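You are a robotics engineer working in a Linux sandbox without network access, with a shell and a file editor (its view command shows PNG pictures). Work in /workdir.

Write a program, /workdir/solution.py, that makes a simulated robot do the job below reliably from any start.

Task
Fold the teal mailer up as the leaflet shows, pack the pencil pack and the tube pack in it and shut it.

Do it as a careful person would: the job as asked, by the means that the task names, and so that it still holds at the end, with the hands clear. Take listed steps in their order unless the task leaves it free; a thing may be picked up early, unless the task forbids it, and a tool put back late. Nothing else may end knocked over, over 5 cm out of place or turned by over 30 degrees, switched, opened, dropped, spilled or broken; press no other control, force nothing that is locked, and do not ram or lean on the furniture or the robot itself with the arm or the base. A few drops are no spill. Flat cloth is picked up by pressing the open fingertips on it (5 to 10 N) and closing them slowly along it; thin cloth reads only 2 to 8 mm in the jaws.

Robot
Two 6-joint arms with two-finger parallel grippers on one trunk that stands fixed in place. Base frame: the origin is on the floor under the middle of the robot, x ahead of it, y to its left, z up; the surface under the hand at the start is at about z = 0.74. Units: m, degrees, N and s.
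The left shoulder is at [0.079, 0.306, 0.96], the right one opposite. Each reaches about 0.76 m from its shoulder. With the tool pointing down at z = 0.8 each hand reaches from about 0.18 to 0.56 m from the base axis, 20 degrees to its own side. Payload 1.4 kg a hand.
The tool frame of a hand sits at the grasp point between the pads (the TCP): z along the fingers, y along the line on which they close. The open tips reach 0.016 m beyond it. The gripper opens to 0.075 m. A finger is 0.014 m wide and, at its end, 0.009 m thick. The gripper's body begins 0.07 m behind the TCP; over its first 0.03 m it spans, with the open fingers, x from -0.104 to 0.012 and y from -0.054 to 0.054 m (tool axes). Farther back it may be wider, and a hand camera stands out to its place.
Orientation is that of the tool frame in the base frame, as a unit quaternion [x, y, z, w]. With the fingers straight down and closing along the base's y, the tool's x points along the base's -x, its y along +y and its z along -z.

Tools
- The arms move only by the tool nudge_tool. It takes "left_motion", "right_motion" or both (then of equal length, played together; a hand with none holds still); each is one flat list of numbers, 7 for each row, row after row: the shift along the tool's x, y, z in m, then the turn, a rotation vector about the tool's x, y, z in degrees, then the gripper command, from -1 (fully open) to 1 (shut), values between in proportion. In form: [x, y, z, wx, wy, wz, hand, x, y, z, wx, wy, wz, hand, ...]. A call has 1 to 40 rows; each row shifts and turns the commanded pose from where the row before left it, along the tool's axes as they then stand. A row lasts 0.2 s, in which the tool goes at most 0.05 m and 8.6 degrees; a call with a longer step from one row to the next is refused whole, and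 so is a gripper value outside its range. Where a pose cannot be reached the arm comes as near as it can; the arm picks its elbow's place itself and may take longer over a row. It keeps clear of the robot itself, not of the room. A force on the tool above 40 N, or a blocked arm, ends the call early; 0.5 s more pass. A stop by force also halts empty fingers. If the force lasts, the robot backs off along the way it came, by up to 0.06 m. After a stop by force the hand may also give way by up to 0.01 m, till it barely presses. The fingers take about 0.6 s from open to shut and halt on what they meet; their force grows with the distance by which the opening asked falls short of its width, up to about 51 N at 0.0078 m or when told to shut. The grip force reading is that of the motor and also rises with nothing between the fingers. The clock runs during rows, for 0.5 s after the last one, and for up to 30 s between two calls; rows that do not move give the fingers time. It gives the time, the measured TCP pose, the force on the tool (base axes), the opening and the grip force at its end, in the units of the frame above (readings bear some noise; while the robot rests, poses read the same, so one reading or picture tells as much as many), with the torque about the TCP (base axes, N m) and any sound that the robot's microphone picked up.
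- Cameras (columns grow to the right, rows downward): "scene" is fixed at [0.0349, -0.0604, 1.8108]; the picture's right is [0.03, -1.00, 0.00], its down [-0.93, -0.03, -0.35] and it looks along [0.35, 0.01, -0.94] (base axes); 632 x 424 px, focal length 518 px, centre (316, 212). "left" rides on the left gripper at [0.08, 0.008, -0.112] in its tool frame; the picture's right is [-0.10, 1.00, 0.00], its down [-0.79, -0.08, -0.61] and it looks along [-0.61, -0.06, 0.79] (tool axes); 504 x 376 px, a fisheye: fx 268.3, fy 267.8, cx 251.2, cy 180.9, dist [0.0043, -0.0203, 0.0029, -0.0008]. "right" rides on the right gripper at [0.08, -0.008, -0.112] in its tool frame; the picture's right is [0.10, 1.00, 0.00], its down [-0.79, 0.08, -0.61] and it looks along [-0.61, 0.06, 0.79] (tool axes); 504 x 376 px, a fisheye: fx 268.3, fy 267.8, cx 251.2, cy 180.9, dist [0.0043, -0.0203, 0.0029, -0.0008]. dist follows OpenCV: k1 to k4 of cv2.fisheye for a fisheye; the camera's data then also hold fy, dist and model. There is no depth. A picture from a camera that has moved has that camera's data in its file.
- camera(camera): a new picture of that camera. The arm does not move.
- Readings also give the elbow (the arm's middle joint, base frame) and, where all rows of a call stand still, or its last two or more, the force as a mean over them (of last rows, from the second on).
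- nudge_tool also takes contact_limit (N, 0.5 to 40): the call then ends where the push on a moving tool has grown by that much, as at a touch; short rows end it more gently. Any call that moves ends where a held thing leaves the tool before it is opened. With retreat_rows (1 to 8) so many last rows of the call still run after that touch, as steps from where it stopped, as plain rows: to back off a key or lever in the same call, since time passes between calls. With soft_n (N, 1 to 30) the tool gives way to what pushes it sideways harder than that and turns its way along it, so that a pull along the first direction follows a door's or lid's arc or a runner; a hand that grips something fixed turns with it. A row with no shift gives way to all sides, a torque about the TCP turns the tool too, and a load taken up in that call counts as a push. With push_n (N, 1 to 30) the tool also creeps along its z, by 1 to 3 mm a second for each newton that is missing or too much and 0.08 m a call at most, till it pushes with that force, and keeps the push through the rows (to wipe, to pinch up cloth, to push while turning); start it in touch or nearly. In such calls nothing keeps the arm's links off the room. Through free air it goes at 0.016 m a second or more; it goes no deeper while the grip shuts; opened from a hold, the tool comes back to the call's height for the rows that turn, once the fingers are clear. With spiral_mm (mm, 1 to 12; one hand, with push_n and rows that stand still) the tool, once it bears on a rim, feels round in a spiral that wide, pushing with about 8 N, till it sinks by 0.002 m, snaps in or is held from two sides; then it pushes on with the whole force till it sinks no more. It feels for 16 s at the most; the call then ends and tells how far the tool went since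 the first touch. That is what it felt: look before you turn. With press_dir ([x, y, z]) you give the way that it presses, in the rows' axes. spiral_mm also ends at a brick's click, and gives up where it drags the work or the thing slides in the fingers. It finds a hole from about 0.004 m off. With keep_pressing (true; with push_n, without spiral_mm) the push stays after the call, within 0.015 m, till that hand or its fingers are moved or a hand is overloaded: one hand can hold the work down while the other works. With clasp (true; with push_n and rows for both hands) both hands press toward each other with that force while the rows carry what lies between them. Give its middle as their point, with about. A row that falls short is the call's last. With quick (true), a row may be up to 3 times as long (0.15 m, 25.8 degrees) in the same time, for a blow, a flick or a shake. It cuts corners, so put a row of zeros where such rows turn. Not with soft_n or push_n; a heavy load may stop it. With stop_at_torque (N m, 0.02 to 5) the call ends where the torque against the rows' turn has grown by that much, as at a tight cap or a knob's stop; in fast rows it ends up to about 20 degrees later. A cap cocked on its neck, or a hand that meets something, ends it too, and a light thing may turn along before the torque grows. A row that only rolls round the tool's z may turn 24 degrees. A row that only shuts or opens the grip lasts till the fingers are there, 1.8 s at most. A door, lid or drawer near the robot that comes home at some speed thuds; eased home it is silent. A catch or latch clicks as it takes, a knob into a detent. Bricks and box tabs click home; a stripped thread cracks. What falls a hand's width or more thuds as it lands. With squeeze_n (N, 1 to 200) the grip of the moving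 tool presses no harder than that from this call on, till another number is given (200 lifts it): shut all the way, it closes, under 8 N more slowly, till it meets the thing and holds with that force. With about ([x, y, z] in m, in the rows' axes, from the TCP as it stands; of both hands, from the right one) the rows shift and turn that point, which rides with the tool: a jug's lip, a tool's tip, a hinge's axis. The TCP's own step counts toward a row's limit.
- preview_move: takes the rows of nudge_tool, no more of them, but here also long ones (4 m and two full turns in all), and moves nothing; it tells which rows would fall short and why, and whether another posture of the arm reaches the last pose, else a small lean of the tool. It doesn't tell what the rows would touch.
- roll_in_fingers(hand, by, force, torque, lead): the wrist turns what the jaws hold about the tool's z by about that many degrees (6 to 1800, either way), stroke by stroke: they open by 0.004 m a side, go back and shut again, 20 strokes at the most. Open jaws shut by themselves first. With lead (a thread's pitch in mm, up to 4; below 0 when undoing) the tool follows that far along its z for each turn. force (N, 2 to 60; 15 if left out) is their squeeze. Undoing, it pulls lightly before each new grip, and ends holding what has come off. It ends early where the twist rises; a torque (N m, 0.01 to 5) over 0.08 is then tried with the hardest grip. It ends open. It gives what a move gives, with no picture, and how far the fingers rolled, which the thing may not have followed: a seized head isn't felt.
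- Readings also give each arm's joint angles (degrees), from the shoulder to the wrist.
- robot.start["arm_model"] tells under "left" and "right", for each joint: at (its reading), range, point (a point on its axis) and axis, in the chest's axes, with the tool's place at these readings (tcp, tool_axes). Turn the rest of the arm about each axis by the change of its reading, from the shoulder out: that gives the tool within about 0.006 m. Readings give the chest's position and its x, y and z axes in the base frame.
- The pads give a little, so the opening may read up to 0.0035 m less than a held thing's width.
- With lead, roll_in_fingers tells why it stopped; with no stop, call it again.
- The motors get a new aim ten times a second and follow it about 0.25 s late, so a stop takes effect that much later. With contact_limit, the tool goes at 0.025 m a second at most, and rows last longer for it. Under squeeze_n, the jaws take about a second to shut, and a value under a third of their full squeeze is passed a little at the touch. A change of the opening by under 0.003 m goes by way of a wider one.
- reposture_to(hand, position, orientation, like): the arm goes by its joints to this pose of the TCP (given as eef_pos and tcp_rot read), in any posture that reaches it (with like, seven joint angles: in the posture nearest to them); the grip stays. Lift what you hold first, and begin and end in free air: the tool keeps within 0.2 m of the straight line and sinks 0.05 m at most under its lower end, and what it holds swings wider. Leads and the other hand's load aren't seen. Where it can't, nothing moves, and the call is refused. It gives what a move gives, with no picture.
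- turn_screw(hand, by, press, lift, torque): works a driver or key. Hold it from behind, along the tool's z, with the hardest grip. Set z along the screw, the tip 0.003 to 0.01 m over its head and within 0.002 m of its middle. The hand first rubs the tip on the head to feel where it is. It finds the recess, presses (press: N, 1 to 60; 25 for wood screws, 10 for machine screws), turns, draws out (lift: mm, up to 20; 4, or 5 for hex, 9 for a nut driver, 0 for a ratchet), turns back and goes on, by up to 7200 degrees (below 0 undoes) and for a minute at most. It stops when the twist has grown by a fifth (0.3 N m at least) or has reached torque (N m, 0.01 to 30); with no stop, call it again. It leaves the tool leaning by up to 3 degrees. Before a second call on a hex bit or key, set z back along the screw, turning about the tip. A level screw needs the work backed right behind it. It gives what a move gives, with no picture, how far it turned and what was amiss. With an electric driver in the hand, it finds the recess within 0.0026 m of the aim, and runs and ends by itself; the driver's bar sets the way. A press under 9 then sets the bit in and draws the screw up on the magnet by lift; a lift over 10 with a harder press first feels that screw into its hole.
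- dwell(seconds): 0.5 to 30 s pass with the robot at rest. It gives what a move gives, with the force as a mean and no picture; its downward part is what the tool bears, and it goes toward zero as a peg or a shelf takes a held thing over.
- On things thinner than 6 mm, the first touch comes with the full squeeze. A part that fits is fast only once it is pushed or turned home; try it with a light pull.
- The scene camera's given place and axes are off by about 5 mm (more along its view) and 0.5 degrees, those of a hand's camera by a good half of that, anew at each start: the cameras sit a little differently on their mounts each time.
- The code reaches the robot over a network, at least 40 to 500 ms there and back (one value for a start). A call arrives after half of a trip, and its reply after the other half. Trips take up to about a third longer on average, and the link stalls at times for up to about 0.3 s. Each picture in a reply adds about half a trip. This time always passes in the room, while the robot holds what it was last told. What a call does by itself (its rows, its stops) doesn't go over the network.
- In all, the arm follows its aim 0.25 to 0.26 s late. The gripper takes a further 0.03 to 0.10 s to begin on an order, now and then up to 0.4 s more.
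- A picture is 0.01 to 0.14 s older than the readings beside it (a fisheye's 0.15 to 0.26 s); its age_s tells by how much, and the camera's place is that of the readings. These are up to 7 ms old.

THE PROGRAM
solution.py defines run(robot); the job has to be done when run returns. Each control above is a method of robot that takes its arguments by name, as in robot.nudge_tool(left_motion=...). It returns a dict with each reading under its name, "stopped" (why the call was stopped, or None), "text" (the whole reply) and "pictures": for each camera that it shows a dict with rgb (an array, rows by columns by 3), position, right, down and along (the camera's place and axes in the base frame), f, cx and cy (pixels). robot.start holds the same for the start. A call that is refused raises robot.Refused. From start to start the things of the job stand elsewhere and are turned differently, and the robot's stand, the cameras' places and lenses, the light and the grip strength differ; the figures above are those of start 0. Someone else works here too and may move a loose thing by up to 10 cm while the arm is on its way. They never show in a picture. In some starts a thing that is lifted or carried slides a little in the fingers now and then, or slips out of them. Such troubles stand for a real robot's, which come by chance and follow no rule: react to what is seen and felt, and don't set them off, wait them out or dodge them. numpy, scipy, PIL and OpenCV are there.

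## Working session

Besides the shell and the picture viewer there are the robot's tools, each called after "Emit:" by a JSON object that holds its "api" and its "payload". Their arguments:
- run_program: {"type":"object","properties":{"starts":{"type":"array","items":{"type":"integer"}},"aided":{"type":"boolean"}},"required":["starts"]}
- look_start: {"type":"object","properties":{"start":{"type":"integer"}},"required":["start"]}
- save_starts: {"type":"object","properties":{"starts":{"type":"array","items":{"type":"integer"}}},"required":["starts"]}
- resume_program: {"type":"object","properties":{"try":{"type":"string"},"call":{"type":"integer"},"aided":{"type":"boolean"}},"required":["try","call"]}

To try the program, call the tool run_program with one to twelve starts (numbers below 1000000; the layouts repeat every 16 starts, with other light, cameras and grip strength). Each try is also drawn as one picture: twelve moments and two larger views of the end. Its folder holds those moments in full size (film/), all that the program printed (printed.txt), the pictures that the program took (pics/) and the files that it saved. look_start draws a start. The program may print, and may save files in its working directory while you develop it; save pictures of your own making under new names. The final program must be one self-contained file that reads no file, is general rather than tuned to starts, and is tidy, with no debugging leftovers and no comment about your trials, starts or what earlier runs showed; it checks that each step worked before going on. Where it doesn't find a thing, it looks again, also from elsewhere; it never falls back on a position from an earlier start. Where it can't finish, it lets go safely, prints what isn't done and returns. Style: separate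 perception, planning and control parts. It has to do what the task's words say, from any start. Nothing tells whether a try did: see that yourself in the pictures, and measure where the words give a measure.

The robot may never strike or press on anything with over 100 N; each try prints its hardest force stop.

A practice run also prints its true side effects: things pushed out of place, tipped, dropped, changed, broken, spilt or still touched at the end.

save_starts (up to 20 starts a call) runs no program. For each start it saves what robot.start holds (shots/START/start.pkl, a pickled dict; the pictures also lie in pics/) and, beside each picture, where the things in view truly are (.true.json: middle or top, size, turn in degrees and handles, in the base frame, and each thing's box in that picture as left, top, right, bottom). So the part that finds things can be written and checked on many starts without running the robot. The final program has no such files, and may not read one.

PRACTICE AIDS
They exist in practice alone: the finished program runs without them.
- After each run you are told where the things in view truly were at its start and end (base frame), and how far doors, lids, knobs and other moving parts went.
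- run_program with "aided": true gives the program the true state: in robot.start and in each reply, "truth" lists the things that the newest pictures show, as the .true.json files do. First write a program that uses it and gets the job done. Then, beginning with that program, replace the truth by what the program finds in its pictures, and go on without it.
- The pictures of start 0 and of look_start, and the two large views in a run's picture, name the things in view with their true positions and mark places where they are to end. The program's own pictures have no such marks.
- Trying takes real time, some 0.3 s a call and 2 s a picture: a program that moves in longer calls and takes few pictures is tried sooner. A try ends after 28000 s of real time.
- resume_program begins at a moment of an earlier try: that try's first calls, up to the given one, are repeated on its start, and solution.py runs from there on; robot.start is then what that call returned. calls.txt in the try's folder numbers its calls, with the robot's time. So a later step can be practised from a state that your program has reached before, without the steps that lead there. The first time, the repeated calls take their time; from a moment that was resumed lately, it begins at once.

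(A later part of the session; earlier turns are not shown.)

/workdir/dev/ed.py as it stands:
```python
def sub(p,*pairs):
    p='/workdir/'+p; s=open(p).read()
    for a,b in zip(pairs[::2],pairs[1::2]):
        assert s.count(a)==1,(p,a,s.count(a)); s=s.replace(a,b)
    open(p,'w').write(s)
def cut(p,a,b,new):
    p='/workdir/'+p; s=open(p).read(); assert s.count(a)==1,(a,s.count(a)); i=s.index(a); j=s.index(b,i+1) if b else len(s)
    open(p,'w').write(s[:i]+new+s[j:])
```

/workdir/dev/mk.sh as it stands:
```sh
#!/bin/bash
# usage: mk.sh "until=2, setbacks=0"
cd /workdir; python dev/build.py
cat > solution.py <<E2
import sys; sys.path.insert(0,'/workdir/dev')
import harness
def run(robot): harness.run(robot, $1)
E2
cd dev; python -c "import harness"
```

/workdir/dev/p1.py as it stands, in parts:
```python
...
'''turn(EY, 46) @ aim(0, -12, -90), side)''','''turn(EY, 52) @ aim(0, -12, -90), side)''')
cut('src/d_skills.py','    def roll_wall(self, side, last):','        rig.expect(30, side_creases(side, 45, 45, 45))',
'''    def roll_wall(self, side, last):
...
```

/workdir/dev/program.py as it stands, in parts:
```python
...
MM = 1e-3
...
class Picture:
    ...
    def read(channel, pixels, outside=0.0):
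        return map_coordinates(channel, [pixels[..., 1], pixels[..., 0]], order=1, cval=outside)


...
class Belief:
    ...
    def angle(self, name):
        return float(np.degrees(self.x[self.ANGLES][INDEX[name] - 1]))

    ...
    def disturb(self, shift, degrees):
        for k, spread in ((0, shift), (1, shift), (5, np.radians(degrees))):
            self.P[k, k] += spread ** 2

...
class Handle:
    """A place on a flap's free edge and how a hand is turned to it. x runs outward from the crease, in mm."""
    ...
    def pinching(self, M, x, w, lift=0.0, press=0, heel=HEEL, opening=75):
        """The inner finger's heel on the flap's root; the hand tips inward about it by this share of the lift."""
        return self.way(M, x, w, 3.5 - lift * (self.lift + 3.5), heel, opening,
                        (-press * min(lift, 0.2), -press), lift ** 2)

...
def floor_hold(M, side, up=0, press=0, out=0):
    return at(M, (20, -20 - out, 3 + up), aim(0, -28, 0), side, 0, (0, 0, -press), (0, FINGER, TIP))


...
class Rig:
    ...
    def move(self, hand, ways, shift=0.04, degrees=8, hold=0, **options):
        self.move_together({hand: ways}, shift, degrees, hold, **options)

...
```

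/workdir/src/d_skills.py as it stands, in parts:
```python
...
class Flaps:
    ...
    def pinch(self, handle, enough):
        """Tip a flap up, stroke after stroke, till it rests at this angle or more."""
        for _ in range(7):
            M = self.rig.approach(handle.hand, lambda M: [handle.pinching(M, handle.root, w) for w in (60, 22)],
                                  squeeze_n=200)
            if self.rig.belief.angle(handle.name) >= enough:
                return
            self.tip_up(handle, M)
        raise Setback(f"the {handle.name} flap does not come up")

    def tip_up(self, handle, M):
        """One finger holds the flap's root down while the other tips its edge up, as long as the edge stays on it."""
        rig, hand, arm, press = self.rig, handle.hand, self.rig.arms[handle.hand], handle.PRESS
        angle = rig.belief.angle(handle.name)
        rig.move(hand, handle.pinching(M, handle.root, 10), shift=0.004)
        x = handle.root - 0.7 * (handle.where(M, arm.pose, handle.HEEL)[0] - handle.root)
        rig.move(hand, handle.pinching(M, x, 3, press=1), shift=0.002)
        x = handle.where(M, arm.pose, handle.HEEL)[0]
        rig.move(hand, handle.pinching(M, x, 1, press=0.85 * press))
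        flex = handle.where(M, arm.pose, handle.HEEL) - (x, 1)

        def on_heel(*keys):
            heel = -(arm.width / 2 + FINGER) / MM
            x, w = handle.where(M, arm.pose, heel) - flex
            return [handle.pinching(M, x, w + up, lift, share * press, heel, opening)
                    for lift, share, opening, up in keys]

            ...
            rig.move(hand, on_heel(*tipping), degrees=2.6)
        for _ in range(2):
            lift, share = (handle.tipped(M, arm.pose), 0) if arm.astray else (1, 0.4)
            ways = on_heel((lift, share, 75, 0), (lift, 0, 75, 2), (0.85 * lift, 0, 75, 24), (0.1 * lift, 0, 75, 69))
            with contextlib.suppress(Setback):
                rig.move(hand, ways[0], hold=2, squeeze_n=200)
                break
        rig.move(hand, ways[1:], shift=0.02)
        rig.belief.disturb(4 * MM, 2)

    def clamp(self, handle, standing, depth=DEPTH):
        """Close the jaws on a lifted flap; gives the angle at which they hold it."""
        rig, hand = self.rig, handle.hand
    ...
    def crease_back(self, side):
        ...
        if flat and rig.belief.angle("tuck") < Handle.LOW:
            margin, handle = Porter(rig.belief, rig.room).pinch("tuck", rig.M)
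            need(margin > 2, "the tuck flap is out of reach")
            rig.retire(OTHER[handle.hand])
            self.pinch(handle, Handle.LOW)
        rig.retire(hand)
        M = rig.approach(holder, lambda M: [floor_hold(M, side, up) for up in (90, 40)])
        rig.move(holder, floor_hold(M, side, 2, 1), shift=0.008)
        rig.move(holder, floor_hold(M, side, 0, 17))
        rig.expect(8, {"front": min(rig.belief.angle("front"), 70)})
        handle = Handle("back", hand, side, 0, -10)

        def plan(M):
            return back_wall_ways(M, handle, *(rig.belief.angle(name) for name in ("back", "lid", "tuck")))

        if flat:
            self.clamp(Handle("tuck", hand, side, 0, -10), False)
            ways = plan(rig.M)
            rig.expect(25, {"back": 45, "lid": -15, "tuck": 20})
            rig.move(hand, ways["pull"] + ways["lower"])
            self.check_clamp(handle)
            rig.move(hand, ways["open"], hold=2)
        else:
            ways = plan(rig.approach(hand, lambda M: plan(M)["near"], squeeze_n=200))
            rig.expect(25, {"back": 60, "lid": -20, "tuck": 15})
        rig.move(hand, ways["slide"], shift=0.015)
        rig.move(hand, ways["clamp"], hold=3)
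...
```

```bash
cd /workdir; cat > dev/pinchstat.py <<'E'
import sys,glob,re
for r in sys.argv[1:]:
  tot=[0,0,0,0]
  for f in sorted(glob.glob(f'runs/{r}_start*/log.txt'),key=lambda f:int(re.findall(r'start(\d+)',f)[0])):
    L=open(f).read().splitlines(); out=''; pin=0
    cur=None; strokes=[]
    for l in L:
        m=re.match(r'\d+ (\w+):(\d+)<(\w+)',l)
        if m and m[1]=='tip_up':
            if cur is None: cur=dict(flag='',ang={})
            if 'force on the tool' in l: cur['flag']+='F'
            if 'was blocked' in l: cur['flag']+='B'
            for k,v in re.findall(r'(front|tuck|wing.|fe.)=(-?\d+)',l): cur['ang'][k]=v
        elif cur is not None:
            out+=' '+(','.join(k[0]+v for k,v in cur['ang'].items()) or '-')+cur['flag']; tot[0]+=1; tot[1]+='F' in cur['flag']; tot[2]+='B' in cur['flag']; cur=None
        if m and m[1]=='clamp' and not out.endswith('|'): out+=' |'
        if l.startswith('SETBACK'): out+=' SB'
        if l.startswith('STEP 3'): out+=' t='+re.findall(r' t(\d+)',l)[0]; break
    print(f.split('/')[1],out)
  print('strokes %d force %d blocked %d'%tuple(tot[:3]))
E
python dev/pinchstat.py 085 086
```

```text
085_start49  f21 f37 f42 | -F t32 | t=315
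085_start51  f27 | -F f14 f30 f41 | -F t6 t34 | t=356
085_start52  t32 | SB w28 | f6 f24 f40 | t=320
085_start57  f29 | f19 f34 | -F t30 | t=313
085_start62  t23 | SB t48 | f16 f28 f28 f37 f43 | t=423
085_start63  -F -F -F -F -F w28 | f4 f24 f35 | t27 SB | t=476
085_start64  t3B t14B t31B t41B | -F f23 -F f37 f44 | t=471
085_start66  SB SB SB SB SB SB SB SB
085_start71  SB f8 f26 f44 SB
085_start72  w31 | -F f22 f36 f43 | t32 | t=392
085_start76  -F f20 f33 f41 | -F -F -F t7 t35 | t=349
085_start77  f10 f24B f35B f38B | t32 | t=286
strokes 72 force 16 blocked 7
086_start52  t21 t51 | SB f14 f28 f42 | t=322
086_start66  f7 f26 f42 | t1 t33 | t=361
086_start71  f20 f39 | t11 t40 | SB | t=376
086_start78  SB t0 t2 t28 | f1 f8 f22 f30 f37 f40 | t=471
086_start79  w28 | f1 f21 f33 f42 | t31 | t=338
086_start80  t0B t2B t13B t27B t39 | f14 f30 f37 f43 | t=418
086_start81  f19 f34 f44 | t4 t32 | t=308
086_start83  f5 f35 | f20 f33 f41 | t29 | t=350
086_start85  f17 f31 f42 | t8 t37 | t=292
086_start86  -F f28 | f21 f34 | t5 t35 | t=377
086_start88  t10B t26B t39B | f22 f36 f44 | t=427
086_start90  f20 f34 f43 | t6 t36 | t=353
strokes 71 force 1 blocked 7
```

```bash
cd /workdir; ls old | tr '\n' ' '; grep -n -A32 "def tip_up" old/src_085/d_skills.py | sed -n 14,26p; grep -n "PRESS" old/src_085/b3_strokes.py | head -2
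```

```text
dev solution_087.py src src2 src_077 src_078 src_081 src_083 src_084 src_085 src_086 src_086pre 32-            x, w = handle.where(M, arm.pose, heel) - flex
33-            return [handle.pinching(M, x, w + up, lift, share * press, heel, opening) for lift, share, opening, up in keys]
34-
35-        rig.expect(20, {handle.name: angle + 12})
36-        with contextlib.suppress(Setback):
37-            rig.move(hand, handle.pinching(M, x, 1, 0, 0.85 * press, handle.HEEL + 2.5, handle.length - 4), hold=7, squeeze_n=7.5)
38-            rig.move(hand, on_heel((0.2, 1, handle.length - 14, 0)), degrees=0.9 if angle < 8 else 3, squeeze_n=11)
39-            rig.move(hand, on_heel(*((t, 1.05 - 0.2 * t, handle.length - 14, 0) for t in np.arange(2, 7) / 6)), degrees=2.6)
40-        for _ in range(2):
41-            lift, share = (handle.tipped(M, arm.pose), 0) if arm.astray else (1, 0.4)
42-            ways = on_heel((lift, share, 75, 0), (lift, 0, 75, 2), (0.85 * lift, 0, 75, 24), (0.1 * lift, 0, 75, 69))
43-            with contextlib.suppress(Setback):
44-                rig.move(hand, ways[0], hold=2, squeeze_n=200)
55:    PRESS, HEEL, LOW, STANDING = 24, -45.5, 21, 36
88:        return [self.pinching(M, self.root, 60)] + [self.pinching(M, self.root, 0, lift, self.PRESS) for lift in (1, 0, 0.5, 0.75)]
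```

```bash
cd /workdir; python - <<'E'
import sys; sys.path.insert(0,'dev')
from ed import *
sub('src/d_skills.py',
'''        """Tip a flap up, stroke after stroke, till it rests at this angle or more."""
        for _ in range(7):
''','''        """Tip a flap up, stroke after stroke, till it rests at this angle or more; more lightly after a stop."""
        firmness = 0.65
        for _ in range(7):
''',
'''            self.tip_up(handle, M)
''','''            firmness *= 1 if self.tip_up(handle, M, firmness) else 0.8
''',
'''    def tip_up(self, handle, M):
        """One finger holds the flap's root down while the other tips its edge up, as long as the edge stays on it."""
''','''    def tip_up(self, handle, M, firmness):
        """One finger holds the flap's root down while the other tips its edge up, as long as the edge stays on it.

        The jaws close on the edge under the given share of the press; tells whether they could."""
''',
'''        angle = rig.belief.angle(handle.name)
        rig.move(hand, handle.pinching(M, handle.root, 10)''','''        angle, closed = rig.belief.angle(handle.name), False
        rig.move(hand, handle.pinching(M, handle.root, 10)''',
'''press=0.85 * press))''','''press=firmness * press))''',
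'''0, 0.85 * press, handle.HEEL + 2.5, handle.length - 4), hold=7,
                     squeeze_n=7.5)
''','''0, firmness * press, handle.HEEL + 2.5, handle.length - 4), hold=7,
                     squeeze_n=7.5)
            closed = True
            rig.move(hand, handle.pinching(M, x, 1, 0, 0.85 * press, handle.HEEL + 2.5, handle.length - 4))
''',
'''        rig.belief.disturb(4 * MM, 2)

    def clamp''','''        rig.belief.disturb(4 * MM, 2)
        return closed

    def clamp''',
'''        rig.move(holder, floor_hold(M, side, 0, 17))
''','''        rig.move(holder, floor_hold(M, side, 0, 9 if flat else 17))
''',
'''            self.clamp(Handle("tuck", hand, side, 0, -10), False)
''','''            self.clamp(Handle("tuck", hand, side, 0, -10), False)
            rig.move(holder, floor_hold(M, side, 0, 17))
''')
E
bash dev/mk.sh "until=3,setbacks=3"
```

```text
2724 lines
```

Emit:
{"api": "run_program", "payload": {"starts": [49,51,57,63,64,76,1007,78,80,71], "aided": true}}

```text
start 49: the program ran to its end; ended at 312 s after 123 calls; force stops 0; side effects: none; picture: runs/088_start49/film.png
truly, at the start (base frame, m): teal mailer middle [0.432, 0.087, 0.741], turned -90.0 degrees; pencil pack middle [0.622, 0.324, 0.748], turned 5.0 degrees; teal mailer inside top [0.436, 0.087, 0.743], turned -90.0 degrees; tube pack middle [0.609, -0.161, 0.748], turned 160.0 degrees; teal mailer left inner wall middle [0.431, 0.268, 0.741], turned to -0.0 degrees (shut 90.0, open 0.0); teal mailer right inner wall middle [0.433, -0.094, 0.741], turned to -0.0 degrees (shut 90.0, open 0.0); teal mailer left wall top middle [0.431, 0.237, 0.741], turned to -0.0 degrees (shut 90.0, open 0.0); teal mailer left front ear middle [0.352, 0.194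, 0.741], turned to -0.0 degrees (shut 90.0, open 0.0); teal mailer right wall top middle [0.432, -0.063, 0.741], turned to -0.0 degrees (shut 90.0, open 0.0); teal mailer left outer wall middle [0.431, 0.204, 0.741], turned to -0.0 degrees (shut 90.0, open 0.0)
truly, at the end (base frame, m): teal mailer middle [0.39, -0.04, 0.742], turned -180.0 degrees; pencil pack middle [0.622, 0.324, 0.748], turned 5.0 degrees; teal mailer inside top [0.39, -0.044, 0.743], turned -180.0 degrees; tube pack middle [0.429, -0.455, 0.748], turned -179.0 degrees; teal mailer tuck flap middle [0.39, -0.169, 0.898], turned to 13.6 degrees (shut 90.0, open 0.0); teal mailer right lid wing middle [0.292, -0.125, 0.838], turned to 0.7 degrees (shut 90.0, open 0.0); teal mailer lid middle [0.39, -0.125, 0.837], turned to -39.6 degrees (shut 90.0, open 0.0); teal mailer right back ear middle [0.288, -0.106, 0.769], turned to -38.6 degrees (shut 90.0, open 0.0); teal mailer left lid wing middle [0.488, -0.125, 0.838], turned to 0.2 degrees (shut 90.0, open 0.0); teal mailer back wall middle [0.39, -0.092, 0.771], turned to 89.0 degrees (shut 90.0, open 0.0); teal mailer left back ear middle [0.493, -0.106, 0.769], turned to -38.6 degrees (shut 90.0, open 0.0); teal mailer right front ear middle [0.282, 0.026, 0.765], turned to -1.8 degrees (shut 90.0, open 0.0); teal mailer right outer wall middle [0.272, -0.04, 0.741], turned to -0.6 degrees (shut 90.0, open 0.0); teal mailer right wall top middle [0.24, -0.04, 0.741], turned to -0.0 degrees (shut 90.0, open 0.0); teal mailer front wall middle [0.39, 0.026, 0.766], turned to 59.8 degrees (shut 90.0, open 0.0); teal mailer right inner wall middle [0.209, -0.04, 0.741], turned to -0.0 degrees (shut 90.0, open 0.0)
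truly, parts that move: teal mailer left inner wall turns from 90 (shut) to 0 (open) degrees: -0 at the start, -0 to -0 on the way, -0 at the end; teal mailer right inner wall turns from 90 (shut) to 0 (open) degrees: -0 at the start, -0 to -0 on the way, -0 at the end; teal mailer left wall top turns from 90 (shut) to 0 (open) degrees: -0 at the start, -0 to -0 on the way, -0 at the end; teal mailer left front ear turns from 90 (shut) to 0 (open) degrees: -0 at the start, -10.2 to 0.1 on the way, -1.8 at the end; teal mailer right wall top turns from 90 (shut) to 0 (open) degrees: -0 at the start, -0 to -0 on the way, -0 at the end; teal mailer left outer wall turns from 90 (shut) to 0 (open) degrees: -0 at the start, -0 to 1.2 on the way, 0.2 at the end; teal mailer front wall turns from 90 (shut) to 0 (open) degrees: 0 at the start, 0 to 142.7 on the way, 59.8 at the end; teal mailer left back ear turns from 90 (shut) to 0 (open) degrees: 0 at the start, -76.3 to 0.1 on the way, -38.6 at the end
END 0@0 1@7 2@74 3@123 n 123 t308 wall459 [390 -40 -180] back=89 be+=-39 be-=-39 front=60 fe+=-2 fe-=-2* lid=-40 tuck=14 pen[622 324 748 5 0] tub[429 -455 748 -179 0]

start 51: the program ran to its end; ended at 332 s after 141 calls; force stops 0; side effects: none; picture: runs/088_start51/film.png
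truly, at the start (base frame, m): teal mailer middle [0.352, -0.003, 0.741], turned -92.0 degrees; pencil pack middle [0.392, 0.351, 0.748], turned 69.0 degrees; teal mailer inside top [0.356, -0.003, 0.743], turned -92.0 degrees; tube pack middle [0.495, -0.21, 0.748], turned 126.0 degrees; teal mailer left front ear middle [0.276, 0.107, 0.741], turned to -0.0 degrees (shut 90.0, open 0.0); teal mailer left wall top middle [0.356, 0.147, 0.741], turned to -0.0 degrees (shut 90.0, open 0.0); teal mailer left outer wall middle [0.356, 0.114, 0.741], turned to -0.0 degrees (shut 90.0, open 0.0); teal mailer left inner wall middle [0.357, 0.178, 0.741], turned to -0.0 degrees (shut 90.0, open 0.0); teal mailer left back ear middle [0.434, 0.102, 0.741], turned to 0.0 degrees (shut 90.0, open 0.0); teal mailer front wall middle [0.272, -0.001, 0.741], turned to 0.0 degrees (shut 90.0, open 0.0); teal mailer back wall middle [0.433, -0.005, 0.741], turned to -0.0 degrees (shut 90.0, open 0.0); teal mailer left lid wing middle [0.515, 0.09, 0.741], turned to 0.0 degrees (shut 90.0, open 0.0); teal mailer right front ear middle [0.27, -0.108, 0.741], turned to -0.0 degrees (shut 90.0, open 0.0); teal mailer lid middle [0.511, -0.008, 0.741], turned to -0.0 degrees (shut 90.0, open 0.0); teal mailer right outer wall middle [0.349, -0.121, 0.741], turned to -0.0 degrees (shut 90.0, open 0.0); teal mailer right back ear middle [0.428, -0.113, 0.741], turned to 0.0 degrees (shut 90.0, open 0.0)
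truly, at the end (base frame, m): teal mailer middle [0.385, -0.037, 0.741], turned 178.0 degrees; pencil pack middle [0.392, 0.351, 0.748], turned 69.0 degrees; teal mailer inside top [0.385, -0.041, 0.743], turned 178.0 degrees; tube pack middle [0.491, -0.406, 0.748], turned -135.0 degrees; teal mailer tuck flap middle [0.381, -0.164, 0.898], turned to 11.5 degrees (shut 90.0, open 0.0); teal mailer right lid wing middle [0.284, -0.117, 0.838], turned to 1.2 degrees (shut 90.0, open 0.0); teal mailer lid middle [0.382, -0.12, 0.838], turned to -40.9 degrees (shut 90.0, open 0.0); teal mailer left lid wing middle [0.48, -0.123, 0.838], turned to 0.4 degrees (shut 90.0, open 0.0); teal mailer right back ear middle [0.281, -0.1, 0.769], turned to -41.3 degrees (shut 90.0, open 0.0); teal mailer back wall middle [0.383, -0.088, 0.771], turned to 90.4 degrees (shut 90.0, open 0.0); teal mailer right front ear middle [0.279, 0.033, 0.765], turned to -1.9 degrees (shut 90.0, open 0.0); teal mailer left back ear middle [0.485, -0.106, 0.769], turned to -41.3 degrees (shut 90.0, open 0.0); teal mailer front wall middle [0.387, 0.03, 0.766], turned to 58.8 degrees (shut 90.0, open 0.0); teal mailer right outer wall middle [0.267, -0.033, 0.742], turned to 0.2 degrees (shut 90.0, open 0.0); teal mailer right wall top middle [0.235, -0.032, 0.742], turned to -0.0 degrees (shut 90.0, open 0.0); teal mailer right inner wall middle [0.204, -0.031, 0.742], turned to -0.0 degrees (shut 90.0, open 0.0)
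truly, parts that move: teal mailer left front ear turns from 90 (shut) to 0 (open) degrees: -0 at the start, -8.3 to 60 on the way, -3.2 at the end; teal mailer left wall top turns from 90 (shut) to 0 (open) degrees: -0 at the start, -0 to 1.2 on the way, 0.9 at the end; teal mailer left outer wall turns from 90 (shut) to 0 (open) degrees: -0 at the start, -0 to 1.4 on the way, 0.1 at the end; teal mailer left inner wall turns from 90 (shut) to 0 (open) degrees: -0 at the start, -0 to 1.3 on the way, 1.3 at the end; teal mailer left back ear turns from 90 (shut) to 0 (open) degrees: 0 at the start, -78.8 to 0.3 on the way, -41.3 at the end; teal mailer front wall turns from 90 (shut) to 0 (open) degrees: 0 at the start, -0.1 to 142.6 on the way, 58.8 at the end; teal mailer back wall turns from 90 (shut) to 0 (open) degrees: -0 at the start, -0 to 163.5 on the way, 90.4 at the end; teal mailer left lid wing turns from 90 (shut) to 0 (open) degrees: 0 at the start, 0 to 0.4 on the way, 0.4 at the end
END 0@0 1@4 2@92 3@141 n 141 t330 wall527 [385 -37 178] back=90 be+=-41 be-=-41 front=59 fe+=-2 fe-=-3* lid=-41 tuck=12 pen[392 351 748 69 0] tub[491 -406 748 -135 0]

start 57: the program ran to its end; ended at 320 s after 134 calls; force stops 0; side effects: none; picture: runs/088_start57/film.png
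truly, at the start (base frame, m): teal mailer middle [0.497, 0.101, 0.741], turned -133.0 degrees; pencil pack middle [0.546, 0.373, 0.748], turned 124.0 degrees; teal mailer inside top [0.5, 0.098, 0.743], turned -133.0 degrees; tube pack middle [0.508, -0.16, 0.748], turned -11.0 degrees
truly, at the end (base frame, m): teal mailer middle [0.387, -0.026, 0.741], turned -180.0 degrees; pencil pack middle [0.546, 0.373, 0.748], turned 124.0 degrees; teal mailer inside top [0.387, -0.03, 0.743], turned -180.0 degrees; tube pack middle [0.419, -0.456, 0.748], turned 1.0 degrees; teal mailer tuck flap middle [0.388, -0.155, 0.897], turned to 10.9 degrees (shut 90.0, open 0.0); teal mailer right lid wing middle [0.289, -0.111, 0.838], turned to 1.0 degrees (shut 90.0, open 0.0); teal mailer lid middle [0.387, -0.11, 0.837], turned to -41.1 degrees (shut 90.0, open 0.0); teal mailer right back ear middle [0.285, -0.093, 0.769], turned to -41.0 degrees (shut 90.0, open 0.0); teal mailer left lid wing middle [0.485, -0.109, 0.838], turned to 0.7 degrees (shut 90.0, open 0.0); teal mailer back wall middle [0.387, -0.077, 0.771], turned to 90.1 degrees (shut 90.0, open 0.0); teal mailer right front ear middle [0.279, 0.039, 0.765], turned to 2.5 degrees (shut 90.0, open 0.0); teal mailer front wall middle [0.386, 0.041, 0.766], turned to 58.1 degrees (shut 90.0, open 0.0); teal mailer left back ear middle [0.489, -0.091, 0.769], turned to -41.0 degrees (shut 90.0, open 0.0); teal mailer right outer wall middle [0.269, -0.027, 0.741], turned to -0.6 degrees (shut 90.0, open 0.0); teal mailer right wall top middle [0.237, -0.027, 0.741], turned to -0.0 degrees (shut 90.0, open 0.0); teal mailer right inner wall middle [0.205, -0.027, 0.741], turned to -0.0 degrees (shut 90.0,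 open 0.0)
truly, parts that move: teal mailer front wall turns from 90 (shut) to 0 (open) degrees: 0 at the start, -0.6 to 140.5 on the way, 58.1 at the end; teal mailer right front ear turns from 90 (shut) to 0 (open) degrees: -0 at the start, -3.9 to 64.8 on the way, 2.5 at the end; teal mailer left front ear turns from 90 (shut) to 0 (open) degrees: -0 at the start, -5.8 to 0.2 on the way, -1.1 at the end; teal mailer right inner wall turns from 90 (shut) to 0 (open) degrees: -0 at the start, -0 to 0.1 on the way, -0 at the end; teal mailer right outer wall turns from 90 (shut) to 0 (open) degrees: -0 at the start, -2.1 to 0.6 on the way, -0.6 at the end; teal mailer right wall top turns from 90 (shut) to 0 (open) degrees: -0 at the start, -0 to 0.1 on the way, -0 at the end; teal mailer left outer wall turns from 90 (shut) to 0 (open) degrees: -0 at the start, -0.1 to 1.3 on the way, 0.1 at the end; teal mailer right back ear turns from 90 (shut) to 0 (open) degrees: 0 at the start, -78.8 to 0.8 on the way, -41 at the end
END 0@0 1@4 2@96 3@134 n 134 t318 wall474 [387 -26 -180] back=90 be+=-41 be-=-41 front=58 fe+=2 lid=-41 tuck=11 pen[546 373 748 124 0] tub[419 -456 748 1 0]

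start 63: the program ran to its end; ended at 399 s after 153 calls; force stops 1, the hardest at 40 N; side effects: none; picture: runs/088_start63/film.png
truly, at the start (base frame, m): teal mailer middle [0.437, -0.029, 0.741], turned 108.0 degrees; pencil pack middle [0.243, 0.261, 0.748], turned 123.0 degrees; teal mailer inside top [0.433, -0.03, 0.743], turned 108.0 degrees; tube pack middle [0.362, -0.258, 0.748], turned 140.0 degrees; teal mailer right back ear middle [0.328, 0.049, 0.741], turned to 0.0 degrees (shut 90.0, open 0.0); teal mailer right inner wall middle [0.381, 0.144, 0.741], turned to -0.0 degrees (shut 90.0, open 0.0); teal mailer right wall top middle [0.39, 0.114, 0.741], turned to -0.0 degrees (shut 90.0, open 0.0); teal mailer right outer wall middle [0.4, 0.083, 0.741], turned to -0.0 degrees (shut 90.0, open 0.0); teal mailer right lid wing middle [0.255, 0.015, 0.741], turned to 0.0 degrees (shut 90.0, open 0.0); teal mailer left lid wing middle [0.315, -0.171, 0.741], turned to 0.0 degrees (shut 90.0, open 0.0); teal mailer lid middle [0.285, -0.078, 0.741], turned to -0.0 degrees (shut 90.0, open 0.0); teal mailer right front ear middle [0.479, 0.098, 0.741], turned to -0.0 degrees (shut 90.0, open 0.0); teal mailer left back ear middle [0.395, -0.155, 0.741], turned to 0.0 degrees (shut 90.0, open 0.0); teal mailer tuck flap middle [0.214, -0.101, 0.741], turned to -0.0 degrees (shut 90.0, open 0.0); teal mailer back wall middle [0.36, -0.054, 0.741], turned to -0.0 degrees (shut 90.0, open 0.0); teal mailer left outer wall middle [0.473, -0.14, 0.741], turned to -0.0 degrees (shut 90.0, open 0.0)
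truly, at the end (base frame, m): teal mailer middle [0.393, -0.033, 0.741], turned 180.0 degrees; pencil pack middle [0.243, 0.261, 0.748], turned 123.0 degrees; teal mailer inside top [0.393, -0.037, 0.743], turned 180.0 degrees; tube pack middle [0.5, -0.411, 0.748], turned -134.0 degrees; teal mailer tuck flap middle [0.392, -0.159, 0.899], turned to 10.9 degrees (shut 90.0, open 0.0); teal mailer right lid wing middle [0.294, -0.115, 0.839], turned to 0.9 degrees (shut 90.0, open 0.0); teal mailer lid middle [0.392, -0.115, 0.838], turned to -39.9 degrees (shut 90.0, open 0.0); teal mailer right back ear middle [0.29, -0.098, 0.769], turned to -40.5 degrees (shut 90.0, open 0.0); teal mailer left lid wing middle [0.487, -0.108, 0.845], turned to 29.7 degrees (shut 90.0, open 0.0); teal mailer back wall middle [0.392, -0.084, 0.771], turned to 90.7 degrees (shut 90.0, open 0.0); teal mailer right front ear middle [0.286, 0.033, 0.765], turned to -4.9 degrees (shut 90.0, open 0.0); teal mailer front wall middle [0.393, 0.031, 0.767], turned to 63.4 degrees (shut 90.0, open 0.0); teal mailer left back ear middle [0.494, -0.1, 0.769], turned to -40.5 degrees (shut 90.0, open 0.0); teal mailer right outer wall middle [0.275, -0.032, 0.742], turned to 0.0 degrees (shut 90.0, open 0.0); teal mailer right wall top middle [0.243, -0.032, 0.742], turned to 0.0 degrees (shut 90.0, open 0.0); teal mailer right inner wall middle [0.211, -0.032, 0.742], turned to -0.0 degrees (shut 90.0, open 0.0)
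truly, parts that move: teal mailer right back ear turns from 90 (shut) to 0 (open) degrees: 0 at the start, -78.8 to 1.3 on the way, -40.5 at the end; teal mailer right inner wall turns from 90 (shut) to 0 (open) degrees: -0 at the start, -0 to -0 on the way, -0 at the end; teal mailer right wall top turns from 90 (shut) to 0 (open) degrees: -0 at the start, -0.1 to -0 on the way, 0 at the end; teal mailer right outer wall turns from 90 (shut) to 0 (open) degrees: -0 at the start, -0 to 1.3 on the way, 0 at the end; teal mailer right lid wing turns from 90 (shut) to 0 (open) degrees: 0 at the start, 0 to 0.9 on the way, 0.9 at the end; teal mailer left lid wing turns from 90 (shut) to 0 (open) degrees: 0 at the start, 0 to 59.6 on the way, 29.7 at the end; teal mailer lid turns from 90 (shut) to 0 (open) degrees: -0 at the start, -76.6 to 5 on the way, -39.9 at the end; teal mailer right front ear turns from 90 (shut) to 0 (open) degrees: -0 at the start, -10.8 to 0.4 on the way, -4.9 at the end
END 0@0 1@4 2@103 3@153 n 153 t393 wall557 [393 -33 180] back=91 be+=-40 be-=-40 front=63 fe+=-5 fe-=-5* lid=-40 tuck=11 wing-=30 pen[243 261 748 123 0] tub[500 -411 748 -134 0]

start 64: the program ran to its end; ended at 398 s after 150 calls; force stops 0; side effects: none; picture: runs/088_start64/film.png
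truly, at the start (base frame, m): teal mailer middle [0.343, -0.154, 0.741], turned -101.0 degrees; pencil pack middle [0.491, 0.234, 0.748], turned 89.0 degrees; teal mailer inside top [0.347, -0.155, 0.743], turned -101.0 degrees; tube pack middle [0.56, -0.453, 0.748], turned -72.0 degrees; teal mailer right inner wall middle [0.307, -0.332, 0.741], turned to -0.0 degrees (shut 90.0, open 0.0); teal mailer right wall top middle [0.313, -0.301, 0.741], turned to -0.0 degrees (shut 90.0, open 0.0); teal mailer right outer wall middle [0.32, -0.269, 0.741], turned to -0.0 degrees (shut 90.0, open 0.0); teal mailer right front ear middle [0.244, -0.244, 0.741], turned to -0.0 degrees (shut 90.0, open 0.0); teal mailer right back ear middle [0.399, -0.275, 0.741], turned to 0.0 degrees (shut 90.0, open 0.0); teal mailer left inner wall middle [0.379, 0.024, 0.741], turned to -0.0 degrees (shut 90.0, open 0.0); teal mailer right lid wing middle [0.48, -0.282, 0.741], turned to 0.0 degrees (shut 90.0, open 0.0)
truly, at the end (base frame, m): teal mailer middle [0.386, -0.042, 0.741], turned 180.0 degrees; pencil pack middle [0.416, 0.363, 0.748], turned 179.0 degrees; teal mailer inside top [0.386, -0.046, 0.743], turned 180.0 degrees; tube pack middle [0.56, -0.453, 0.748], turned -72.0 degrees; teal mailer tuck flap middle [0.386, -0.17, 0.898], turned to 13.5 degrees (shut 90.0, open 0.0); teal mailer right lid wing middle [0.288, -0.125, 0.838], turned to 1.1 degrees (shut 90.0, open 0.0); teal mailer lid middle [0.386, -0.126, 0.837], turned to -41.0 degrees (shut 90.0, open 0.0); teal mailer right back ear middle [0.284, -0.108, 0.769], turned to -40.6 degrees (shut 90.0, open 0.0); teal mailer left lid wing middle [0.484, -0.126, 0.838], turned to 0.3 degrees (shut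 90.0, open 0.0); teal mailer back wall middle [0.386, -0.093, 0.771], turned to 90.4 degrees (shut 90.0, open 0.0); teal mailer left back ear middle [0.488, -0.108, 0.769], turned to -40.6 degrees (shut 90.0, open 0.0); teal mailer right outer wall middle [0.269, -0.042, 0.742], turned to 0.4 degrees (shut 90.0, open 0.0); teal mailer right front ear middle [0.279, 0.024, 0.765], turned to -2.0 degrees (shut 90.0, open 0.0); teal mailer right wall top middle [0.236, -0.042, 0.742], turned to -0.0 degrees (shut 90.0, open 0.0); teal mailer right inner wall middle [0.205, -0.042, 0.742], turned to 0.0 degrees (shut 90.0, open 0.0); teal mailer front wall middle [0.386, 0.024, 0.766], turned to 59.8 degrees (shut 90.0, open 0.0)
truly, parts that move: teal mailer right inner wall turns from 90 (shut) to 0 (open) degrees: -0 at the start, -0 to -0 on the way, 0 at the end; teal mailer right wall top turns from 90 (shut) to 0 (open) degrees: -0 at the start, -0 to -0 on the way, -0 at the end; teal mailer right outer wall turns from 90 (shut) to 0 (open) degrees: -0 at the start, -0 to 1.3 on the way, 0.4 at the end; teal mailer right front ear turns from 90 (shut) to 0 (open) degrees: -0 at the start, -9.5 to 0.2 on the way, -2 at the end; teal mailer right back ear turns from 90 (shut) to 0 (open) degrees: 0 at the start, -78.8 to 1.5 on the way, -40.6 at the end; teal mailer left inner wall turns from 90 (shut) to 0 (open) degrees: -0 at the start, -0 to -0 on the way, -0 at the end; teal mailer right lid wing turns from 90 (shut) to 0 (open) degrees: 0 at the start, 0 to 1.5 on the way, 1.1 at the end; teal mailer front wall turns from 90 (shut) to 0 (open) degrees: 0 at the start, 0 to 142.3 on the way, 59.8 at the end
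END 0@0 1@7 2@125 3@150 n 150 t393 wall542 [386 -42 180] back=90 be+=-41 be-=-41 front=60 fe+=-2 fe-=-2* lid=-41 tuck=14 pen[416 363 748 179 0] tub[560 -453 748 -72 0]

start 76: the program ran to its end; ended at 298 s after 121 calls; force stops 0; side effects: none; picture: runs/088_start76/film.png
truly, at the start (base frame, m): teal mailer middle [0.364, -0.069, 0.741], turned -70.0 degrees; pencil pack middle [0.457, 0.299, 0.748], turned 68.0 degrees; teal mailer inside top [0.367, -0.068, 0.743], turned -70.0 degrees; tube pack middle [0.619, -0.341, 0.748], turned -15.0 degrees; teal mailer left wall top middle [0.313, 0.072, 0.741], turned to -0.0 degrees (shut 90.0, open 0.0); teal mailer left inner wall middle [0.302, 0.101, 0.741], turned to -0.0 degrees (shut 90.0, open 0.0); teal mailer left outer wall middle [0.324, 0.041, 0.741], turned to -0.0 degrees (shut 90.0, open 0.0); teal mailer left back ear middle [0.401, 0.059, 0.741], turned to 0.0 degrees (shut 90.0, open 0.0); teal mailer left front ear middle [0.253, 0.005, 0.741], turned to -0.0 degrees (shut 90.0, open 0.0); teal mailer left lid wing middle [0.48, 0.078, 0.741], turned to 0.0 degrees (shut 90.0, open 0.0); teal mailer back wall middle [0.44, -0.042, 0.741], turned to -0.0 degrees (shut 90.0, open 0.0); teal mailer front wall middle [0.288, -0.097, 0.741], turned to 0.0 degrees (shut 90.0, open 0.0); teal mailer lid middle [0.514, -0.015, 0.741], turned to -0.0 degrees (shut 90.0, open 0.0); teal mailer right back ear middle [0.475, -0.143, 0.741], turned to 0.0 degrees (shut 90.0, open 0.0); teal mailer right outer wall middle [0.404, -0.18, 0.741], turned to -0.0 degrees (shut 90.0, open 0.0); teal mailer tuck flap middle [0.584, 0.011, 0.741], turned to -0.0 degrees (shut 90.0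, open 0.0)
truly, at the end (base frame, m): teal mailer middle [0.395, -0.028, 0.741], turned 180.0 degrees; pencil pack middle [0.41, 0.369, 0.748], turned 0.0 degrees; teal mailer inside top [0.395, -0.032, 0.743], turned 180.0 degrees; tube pack middle [0.619, -0.341, 0.748], turned -15.0 degrees; teal mailer tuck flap middle [0.394, -0.159, 0.897], turned to 11.2 degrees (shut 90.0, open 0.0); teal mailer right lid wing middle [0.297, -0.113, 0.838], turned to 0.9 degrees (shut 90.0, open 0.0); teal mailer lid middle [0.395, -0.114, 0.837], turned to -40.1 degrees (shut 90.0, open 0.0); teal mailer right back ear middle [0.292, -0.094, 0.769], turned to -39.2 degrees (shut 90.0, open 0.0); teal mailer left lid wing middle [0.493, -0.114, 0.837], turned to 0.3 degrees (shut 90.0, open 0.0); teal mailer back wall middle [0.395, -0.08, 0.771], turned to 89.0 degrees (shut 90.0, open 0.0); teal mailer right front ear middle [0.288, 0.039, 0.764], turned to -4.0 degrees (shut 90.0, open 0.0); teal mailer left back ear middle [0.497, -0.095, 0.769], turned to -39.2 degrees (shut 90.0, open 0.0); teal mailer front wall middle [0.395, 0.038, 0.766], turned to 59.4 degrees (shut 90.0, open 0.0); teal mailer right outer wall middle [0.278, -0.028, 0.742], turned to 0.3 degrees (shut 90.0, open 0.0); teal mailer right wall top middle [0.245, -0.027, 0.742], turned to -0.1 degrees (shut 90.0, open 0.0); teal mailer right inner wall middle [0.214, -0.027, 0.742], turned to -0.1 degrees (shut 90.0, open 0.0)
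truly, parts that move: teal mailer left wall top turns from 90 (shut) to 0 (open) degrees: -0 at the start, -0.1 to 0.1 on the way, 0.1 at the end; teal mailer left inner wall turns from 90 (shut) to 0 (open) degrees: -0 at the start, -0 to -0 on the way, -0 at the end; teal mailer left outer wall turns from 90 (shut) to 0 (open) degrees: -0 at the start, -0 to 1.2 on the way, 0.1 at the end; teal mailer left back ear turns from 90 (shut) to 0 (open) degrees: 0 at the start, -77.8 to 0.3 on the way, -39.2 at the end; teal mailer left front ear turns from 90 (shut) to 0 (open) degrees: -0 at the start, -11.7 to -0 on the way, -4 at the end; teal mailer left lid wing turns from 90 (shut) to 0 (open) degrees: 0 at the start, 0 to 0.3 on the way, 0.3 at the end; teal mailer back wall turns from 90 (shut) to 0 (open) degrees: -0 at the start, -0.2 to 163 on the way, 89 at the end; teal mailer front wall turns from 90 (shut) to 0 (open) degrees: 0 at the start, 0 to 143.7 on the way, 59.4 at the end
END 0@0 1@7 2@72 3@121 n 121 t295 wall459 [395 -28 180] back=89 be+=-39 be-=-39 front=59 fe+=-4 fe-=-4* lid=-40 tuck=11 pen[410 369 748 0 0] tub[619 -341 748 -15 0]

start 1007: the program ran to its end; ended at 305 s after 130 calls; force stops 0; side effects: none; picture: runs/088_start1007/film.png
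truly, at the start (base frame, m): teal mailer middle [0.437, -0.029, 0.741], turned 108.0 degrees; pencil pack middle [0.243, 0.261, 0.748], turned 123.0 degrees; teal mailer inside top [0.433, -0.03, 0.743], turned 108.0 degrees; tube pack middle [0.362, -0.258, 0.748], turned 140.0 degrees; teal mailer left lid wing middle [0.315, -0.171, 0.741], turned to 0.0 degrees (shut 90.0, open 0.0); teal mailer left back ear middle [0.395, -0.155, 0.741], turned to 0.0 degrees (shut 90.0, open 0.0); teal mailer lid middle [0.285, -0.078, 0.741], turned to -0.0 degrees (shut 90.0, open 0.0); teal mailer left wall top middle [0.483, -0.171, 0.741], turned to -0.0 degrees (shut 90.0, open 0.0); teal mailer left outer wall middle [0.473, -0.14, 0.741], turned to -0.0 degrees (shut 90.0, open 0.0); teal mailer right lid wing middle [0.255, 0.015, 0.741], turned to 0.0 degrees (shut 90.0, open 0.0); teal mailer back wall middle [0.36, -0.054, 0.741], turned to -0.0 degrees (shut 90.0, open 0.0); teal mailer left inner wall middle [0.493, -0.201, 0.741], turned to -0.0 degrees (shut 90.0, open 0.0); teal mailer right back ear middle [0.328, 0.049, 0.741], turned to 0.0 degrees (shut 90.0, open 0.0); teal mailer tuck flap middle [0.214, -0.101, 0.741], turned to -0.0 degrees (shut 90.0, open 0.0); teal mailer right wall top middle [0.39, 0.114, 0.741], turned to -0.0 degrees (shut 90.0, open 0.0); teal mailer right inner wall middle [0.381, 0.144, 0.741], turned to -0.0 degrees (shut 90.0, open 0.0)
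truly, at the end (base frame, m): teal mailer middle [0.389, -0.026, 0.741], turned -179.0 degrees; pencil pack middle [0.243, 0.261, 0.748], turned 123.0 degrees; teal mailer inside top [0.389, -0.03, 0.743], turned -179.0 degrees; tube pack middle [0.498, -0.407, 0.748], turned -134.0 degrees; teal mailer tuck flap middle [0.391, -0.159, 0.896], turned to 10.5 degrees (shut 90.0, open 0.0); teal mailer right lid wing middle [0.292, -0.114, 0.837], turned to 0.8 degrees (shut 90.0, open 0.0); teal mailer lid middle [0.39, -0.113, 0.837], turned to -40.0 degrees (shut 90.0, open 0.0); teal mailer right back ear middle [0.287, -0.094, 0.769], turned to -37.8 degrees (shut 90.0, open 0.0); teal mailer left lid wing middle [0.486, -0.104, 0.844], turned to 28.4 degrees (shut 90.0, open 0.0); teal mailer back wall middle [0.39, -0.079, 0.771], turned to 88.3 degrees (shut 90.0, open 0.0); teal mailer right front ear middle [0.281, 0.038, 0.765], turned to -3.4 degrees (shut 90.0, open 0.0); teal mailer front wall middle [0.388, 0.04, 0.766], turned to 59.7 degrees (shut 90.0, open 0.0); teal mailer left back ear middle [0.493, -0.091, 0.769], turned to -37.8 degrees (shut 90.0, open 0.0); teal mailer right outer wall middle [0.271, -0.028, 0.742], turned to 0.1 degrees (shut 90.0, open 0.0); teal mailer right wall top middle [0.239, -0.029, 0.742], turned to -0.0 degrees (shut 90.0, open 0.0); teal mailer right inner wall middle [0.208, -0.029, 0.742], turned to 0.0 degrees (shut 90.0, open 0.0)
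truly, parts that move: teal mailer left lid wing turns from 90 (shut) to 0 (open) degrees: 0 at the start, 0 to 59.8 on the way, 28.4 at the end; teal mailer left back ear turns from 90 (shut) to 0 (open) degrees: 0 at the start, -74.8 to 0.4 on the way, -37.8 at the end; teal mailer lid turns from 90 (shut) to 0 (open) degrees: -0 at the start, -76.2 to 4.1 on the way, -40 at the end; teal mailer left wall top turns from 90 (shut) to 0 (open) degrees: -0 at the start, -0 to -0 on the way, 0 at the end; teal mailer left outer wall turns from 90 (shut) to 0 (open) degrees: -0 at the start, -0 to 1.1 on the way, 0.1 at the end; teal mailer right lid wing turns from 90 (shut) to 0 (open) degrees: 0 at the start, 0 to 0.8 on the way, 0.8 at the end; teal mailer back wall turns from 90 (shut) to 0 (open) degrees: -0 at the start, -0.1 to 162.6 on the way, 88.3 at the end; teal mailer left inner wall turns from 90 (shut) to 0 (open) degrees: -0 at the start, -0 to -0 on the way, -0 at the end
END 0@0 1@4 2@92 3@130 n 130 t302 wall485 [389 -26 -179] back=88 be+=-38 be-=-38 front=60 fe+=-3 fe-=-3* lid=-40 tuck=10 wing-=28 pen[243 261 748 123 0] tub[498 -407 748 -134 0]

start 78: the program ran to its end; ended at 430 s after 181 calls; force stops 0; side effects: none; picture: runs/088_start78/film.png
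truly, at the start (base frame, m): teal mailer middle [0.467, -0.059, 0.741], turned 139.0 degrees; pencil pack middle [0.339, 0.201, 0.748], turned -173.0 degrees; teal mailer inside top [0.464, -0.063, 0.743], turned 139.0 degrees; tube pack middle [0.526, -0.356, 0.748], turned 163.0 degrees; teal mailer right inner wall middle [0.329, 0.058, 0.741], turned to -0.0 degrees (shut 90.0, open 0.0); teal mailer right wall top middle [0.353, 0.038, 0.741], turned to -0.0 degrees (shut 90.0, open 0.0); teal mailer right outer wall middle [0.377, 0.017, 0.741], turned to -0.0 degrees (shut 90.0, open 0.0); teal mailer right front ear middle [0.436, 0.07, 0.741], turned to -0.0 degrees (shut 90.0, open 0.0); teal mailer right back ear middle [0.334, -0.05, 0.741], turned to 0.0 degrees (shut 90.0, open 0.0); teal mailer right lid wing middle [0.288, -0.117, 0.741], turned to 0.0 degrees (shut 90.0, open 0.0); teal mailer front wall middle [0.519, 0.001, 0.741], turned to 0.0 degrees (shut 90.0, open 0.0); teal mailer back wall middle [0.414, -0.121, 0.741], turned to -0.0 degrees (shut 90.0, open 0.0); teal mailer lid middle [0.363, -0.181, 0.741], turned to -0.0 degrees (shut 90.0, open 0.0); teal mailer left front ear middle [0.6, -0.069, 0.741], turned to -0.0 degrees (shut 90.0, open 0.0); teal mailer tuck flap middle [0.314, -0.238, 0.741], turned to -0.0 degrees (shut 90.0, open 0.0); teal mailer left outer wall middle [0.556, -0.136, 0.741], turned to -0.0 degrees (shut 90.0, open 0.0)
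truly, at the end (base frame, m): teal mailer middle [0.391, -0.04, 0.741], turned -179.0 degrees; pencil pack middle [0.417, 0.36, 0.748], turned 180.0 degrees; teal mailer inside top [0.391, -0.044, 0.743], turned -179.0 degrees; tube pack middle [0.526, -0.356, 0.748], turned 163.0 degrees; teal mailer tuck flap middle [0.393, -0.171, 0.896], turned to 10.5 degrees (shut 90.0, open 0.0); teal mailer right lid wing middle [0.294, -0.126, 0.837], turned to 0.6 degrees (shut 90.0, open 0.0); teal mailer lid middle [0.392, -0.125, 0.837], turned to -41.1 degrees (shut 90.0, open 0.0); teal mailer right back ear middle [0.29, -0.108, 0.769], turned to -40.1 degrees (shut 90.0, open 0.0); teal mailer left lid wing middle [0.49, -0.123, 0.838], turned to 1.1 degrees (shut 90.0, open 0.0); teal mailer back wall middle [0.392, -0.092, 0.771], turned to 89.8 degrees (shut 90.0, open 0.0); teal mailer left back ear middle [0.494, -0.105, 0.769], turned to -40.1 degrees (shut 90.0, open 0.0); teal mailer right front ear middle [0.283, 0.025, 0.764], turned to -4.2 degrees (shut 90.0, open 0.0); teal mailer right outer wall middle [0.273, -0.042, 0.742], turned to 0.2 degrees (shut 90.0, open 0.0); teal mailer right wall top middle [0.241, -0.042, 0.742], turned to -0.0 degrees (shut 90.0, open 0.0); teal mailer front wall middle [0.39, 0.026, 0.766], turned to 59.7 degrees (shut 90.0, open 0.0); teal mailer right inner wall middle [0.21, -0.043, 0.742], turned to -0.0 degrees (shut 90.0, open 0.0)
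truly, parts that move: teal mailer right inner wall turns from 90 (shut) to 0 (open) degrees: -0 at the start, -0 to -0 on the way, -0 at the end; teal mailer right wall top turns from 90 (shut) to 0 (open) degrees: -0 at the start, -0 to -0 on the way, -0 at the end; teal mailer right outer wall turns from 90 (shut) to 0 (open) degrees: -0 at the start, -0 to 1.2 on the way, 0.2 at the end; teal mailer right front ear turns from 90 (shut) to 0 (open) degrees: -0 at the start, -11.2 to 0.3 on the way, -4.2 at the end; teal mailer right back ear turns from 90 (shut) to 0 (open) degrees: 0 at the start, -78.8 to 0.7 on the way, -40.1 at the end; teal mailer right lid wing turns from 90 (shut) to 0 (open) degrees: 0 at the start, 0 to 0.6 on the way, 0.6 at the end; teal mailer front wall turns from 90 (shut) to 0 (open) degrees: 0 at the start, 0 to 143.4 on the way, 59.7 at the end; teal mailer back wall turns from 90 (shut) to 0 (open) degrees: -0 at the start, -0.2 to 163.2 on the way, 89.8 at the end
call 129 pinch:9<hop [452 -64 140] front=37 tuck=30* pen[417 360 748 180 0] tub[526 -356 748 163 0]
Setback while trying to stand the front wall: the front flap does not come up
END 0@0 1@4 2@156 3@181 n 181 t426 wall622 [391 -40 -179] back=90 be+=-40 be-=-40 front=60 fe+=-4 fe-=-4* lid=-41 tuck=10 pen[417 360 748 180 0] tub[526 -356 748 163 0]

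start 80: the program ran to its end; ended at 367 s after 164 calls; force stops 0; side effects: none; picture: runs/088_start80/film.png
truly, at the start (base frame, m): teal mailer middle [0.343, -0.154, 0.741], turned -101.0 degrees; pencil pack middle [0.491, 0.234, 0.748], turned 89.0 degrees; teal mailer inside top [0.347, -0.155, 0.743], turned -101.0 degrees; tube pack middle [0.56, -0.453, 0.748], turned -72.0 degrees; teal mailer right inner wall middle [0.307, -0.332, 0.741], turned to -0.0 degrees (shut 90.0, open 0.0); teal mailer right wall top middle [0.313, -0.301, 0.741], turned to -0.0 degrees (shut 90.0, open 0.0); teal mailer right outer wall middle [0.32, -0.269, 0.741], turned to -0.0 degrees (shut 90.0, open 0.0); teal mailer right front ear middle [0.244, -0.244, 0.741], turned to -0.0 degrees (shut 90.0, open 0.0); teal mailer right back ear middle [0.399, -0.275, 0.741], turned to 0.0 degrees (shut 90.0, open 0.0); teal mailer left inner wall middle [0.379, 0.024, 0.741], turned to -0.0 degrees (shut 90.0, open 0.0); teal mailer right lid wing middle [0.48, -0.282, 0.741], turned to 0.0 degrees (shut 90.0, open 0.0)
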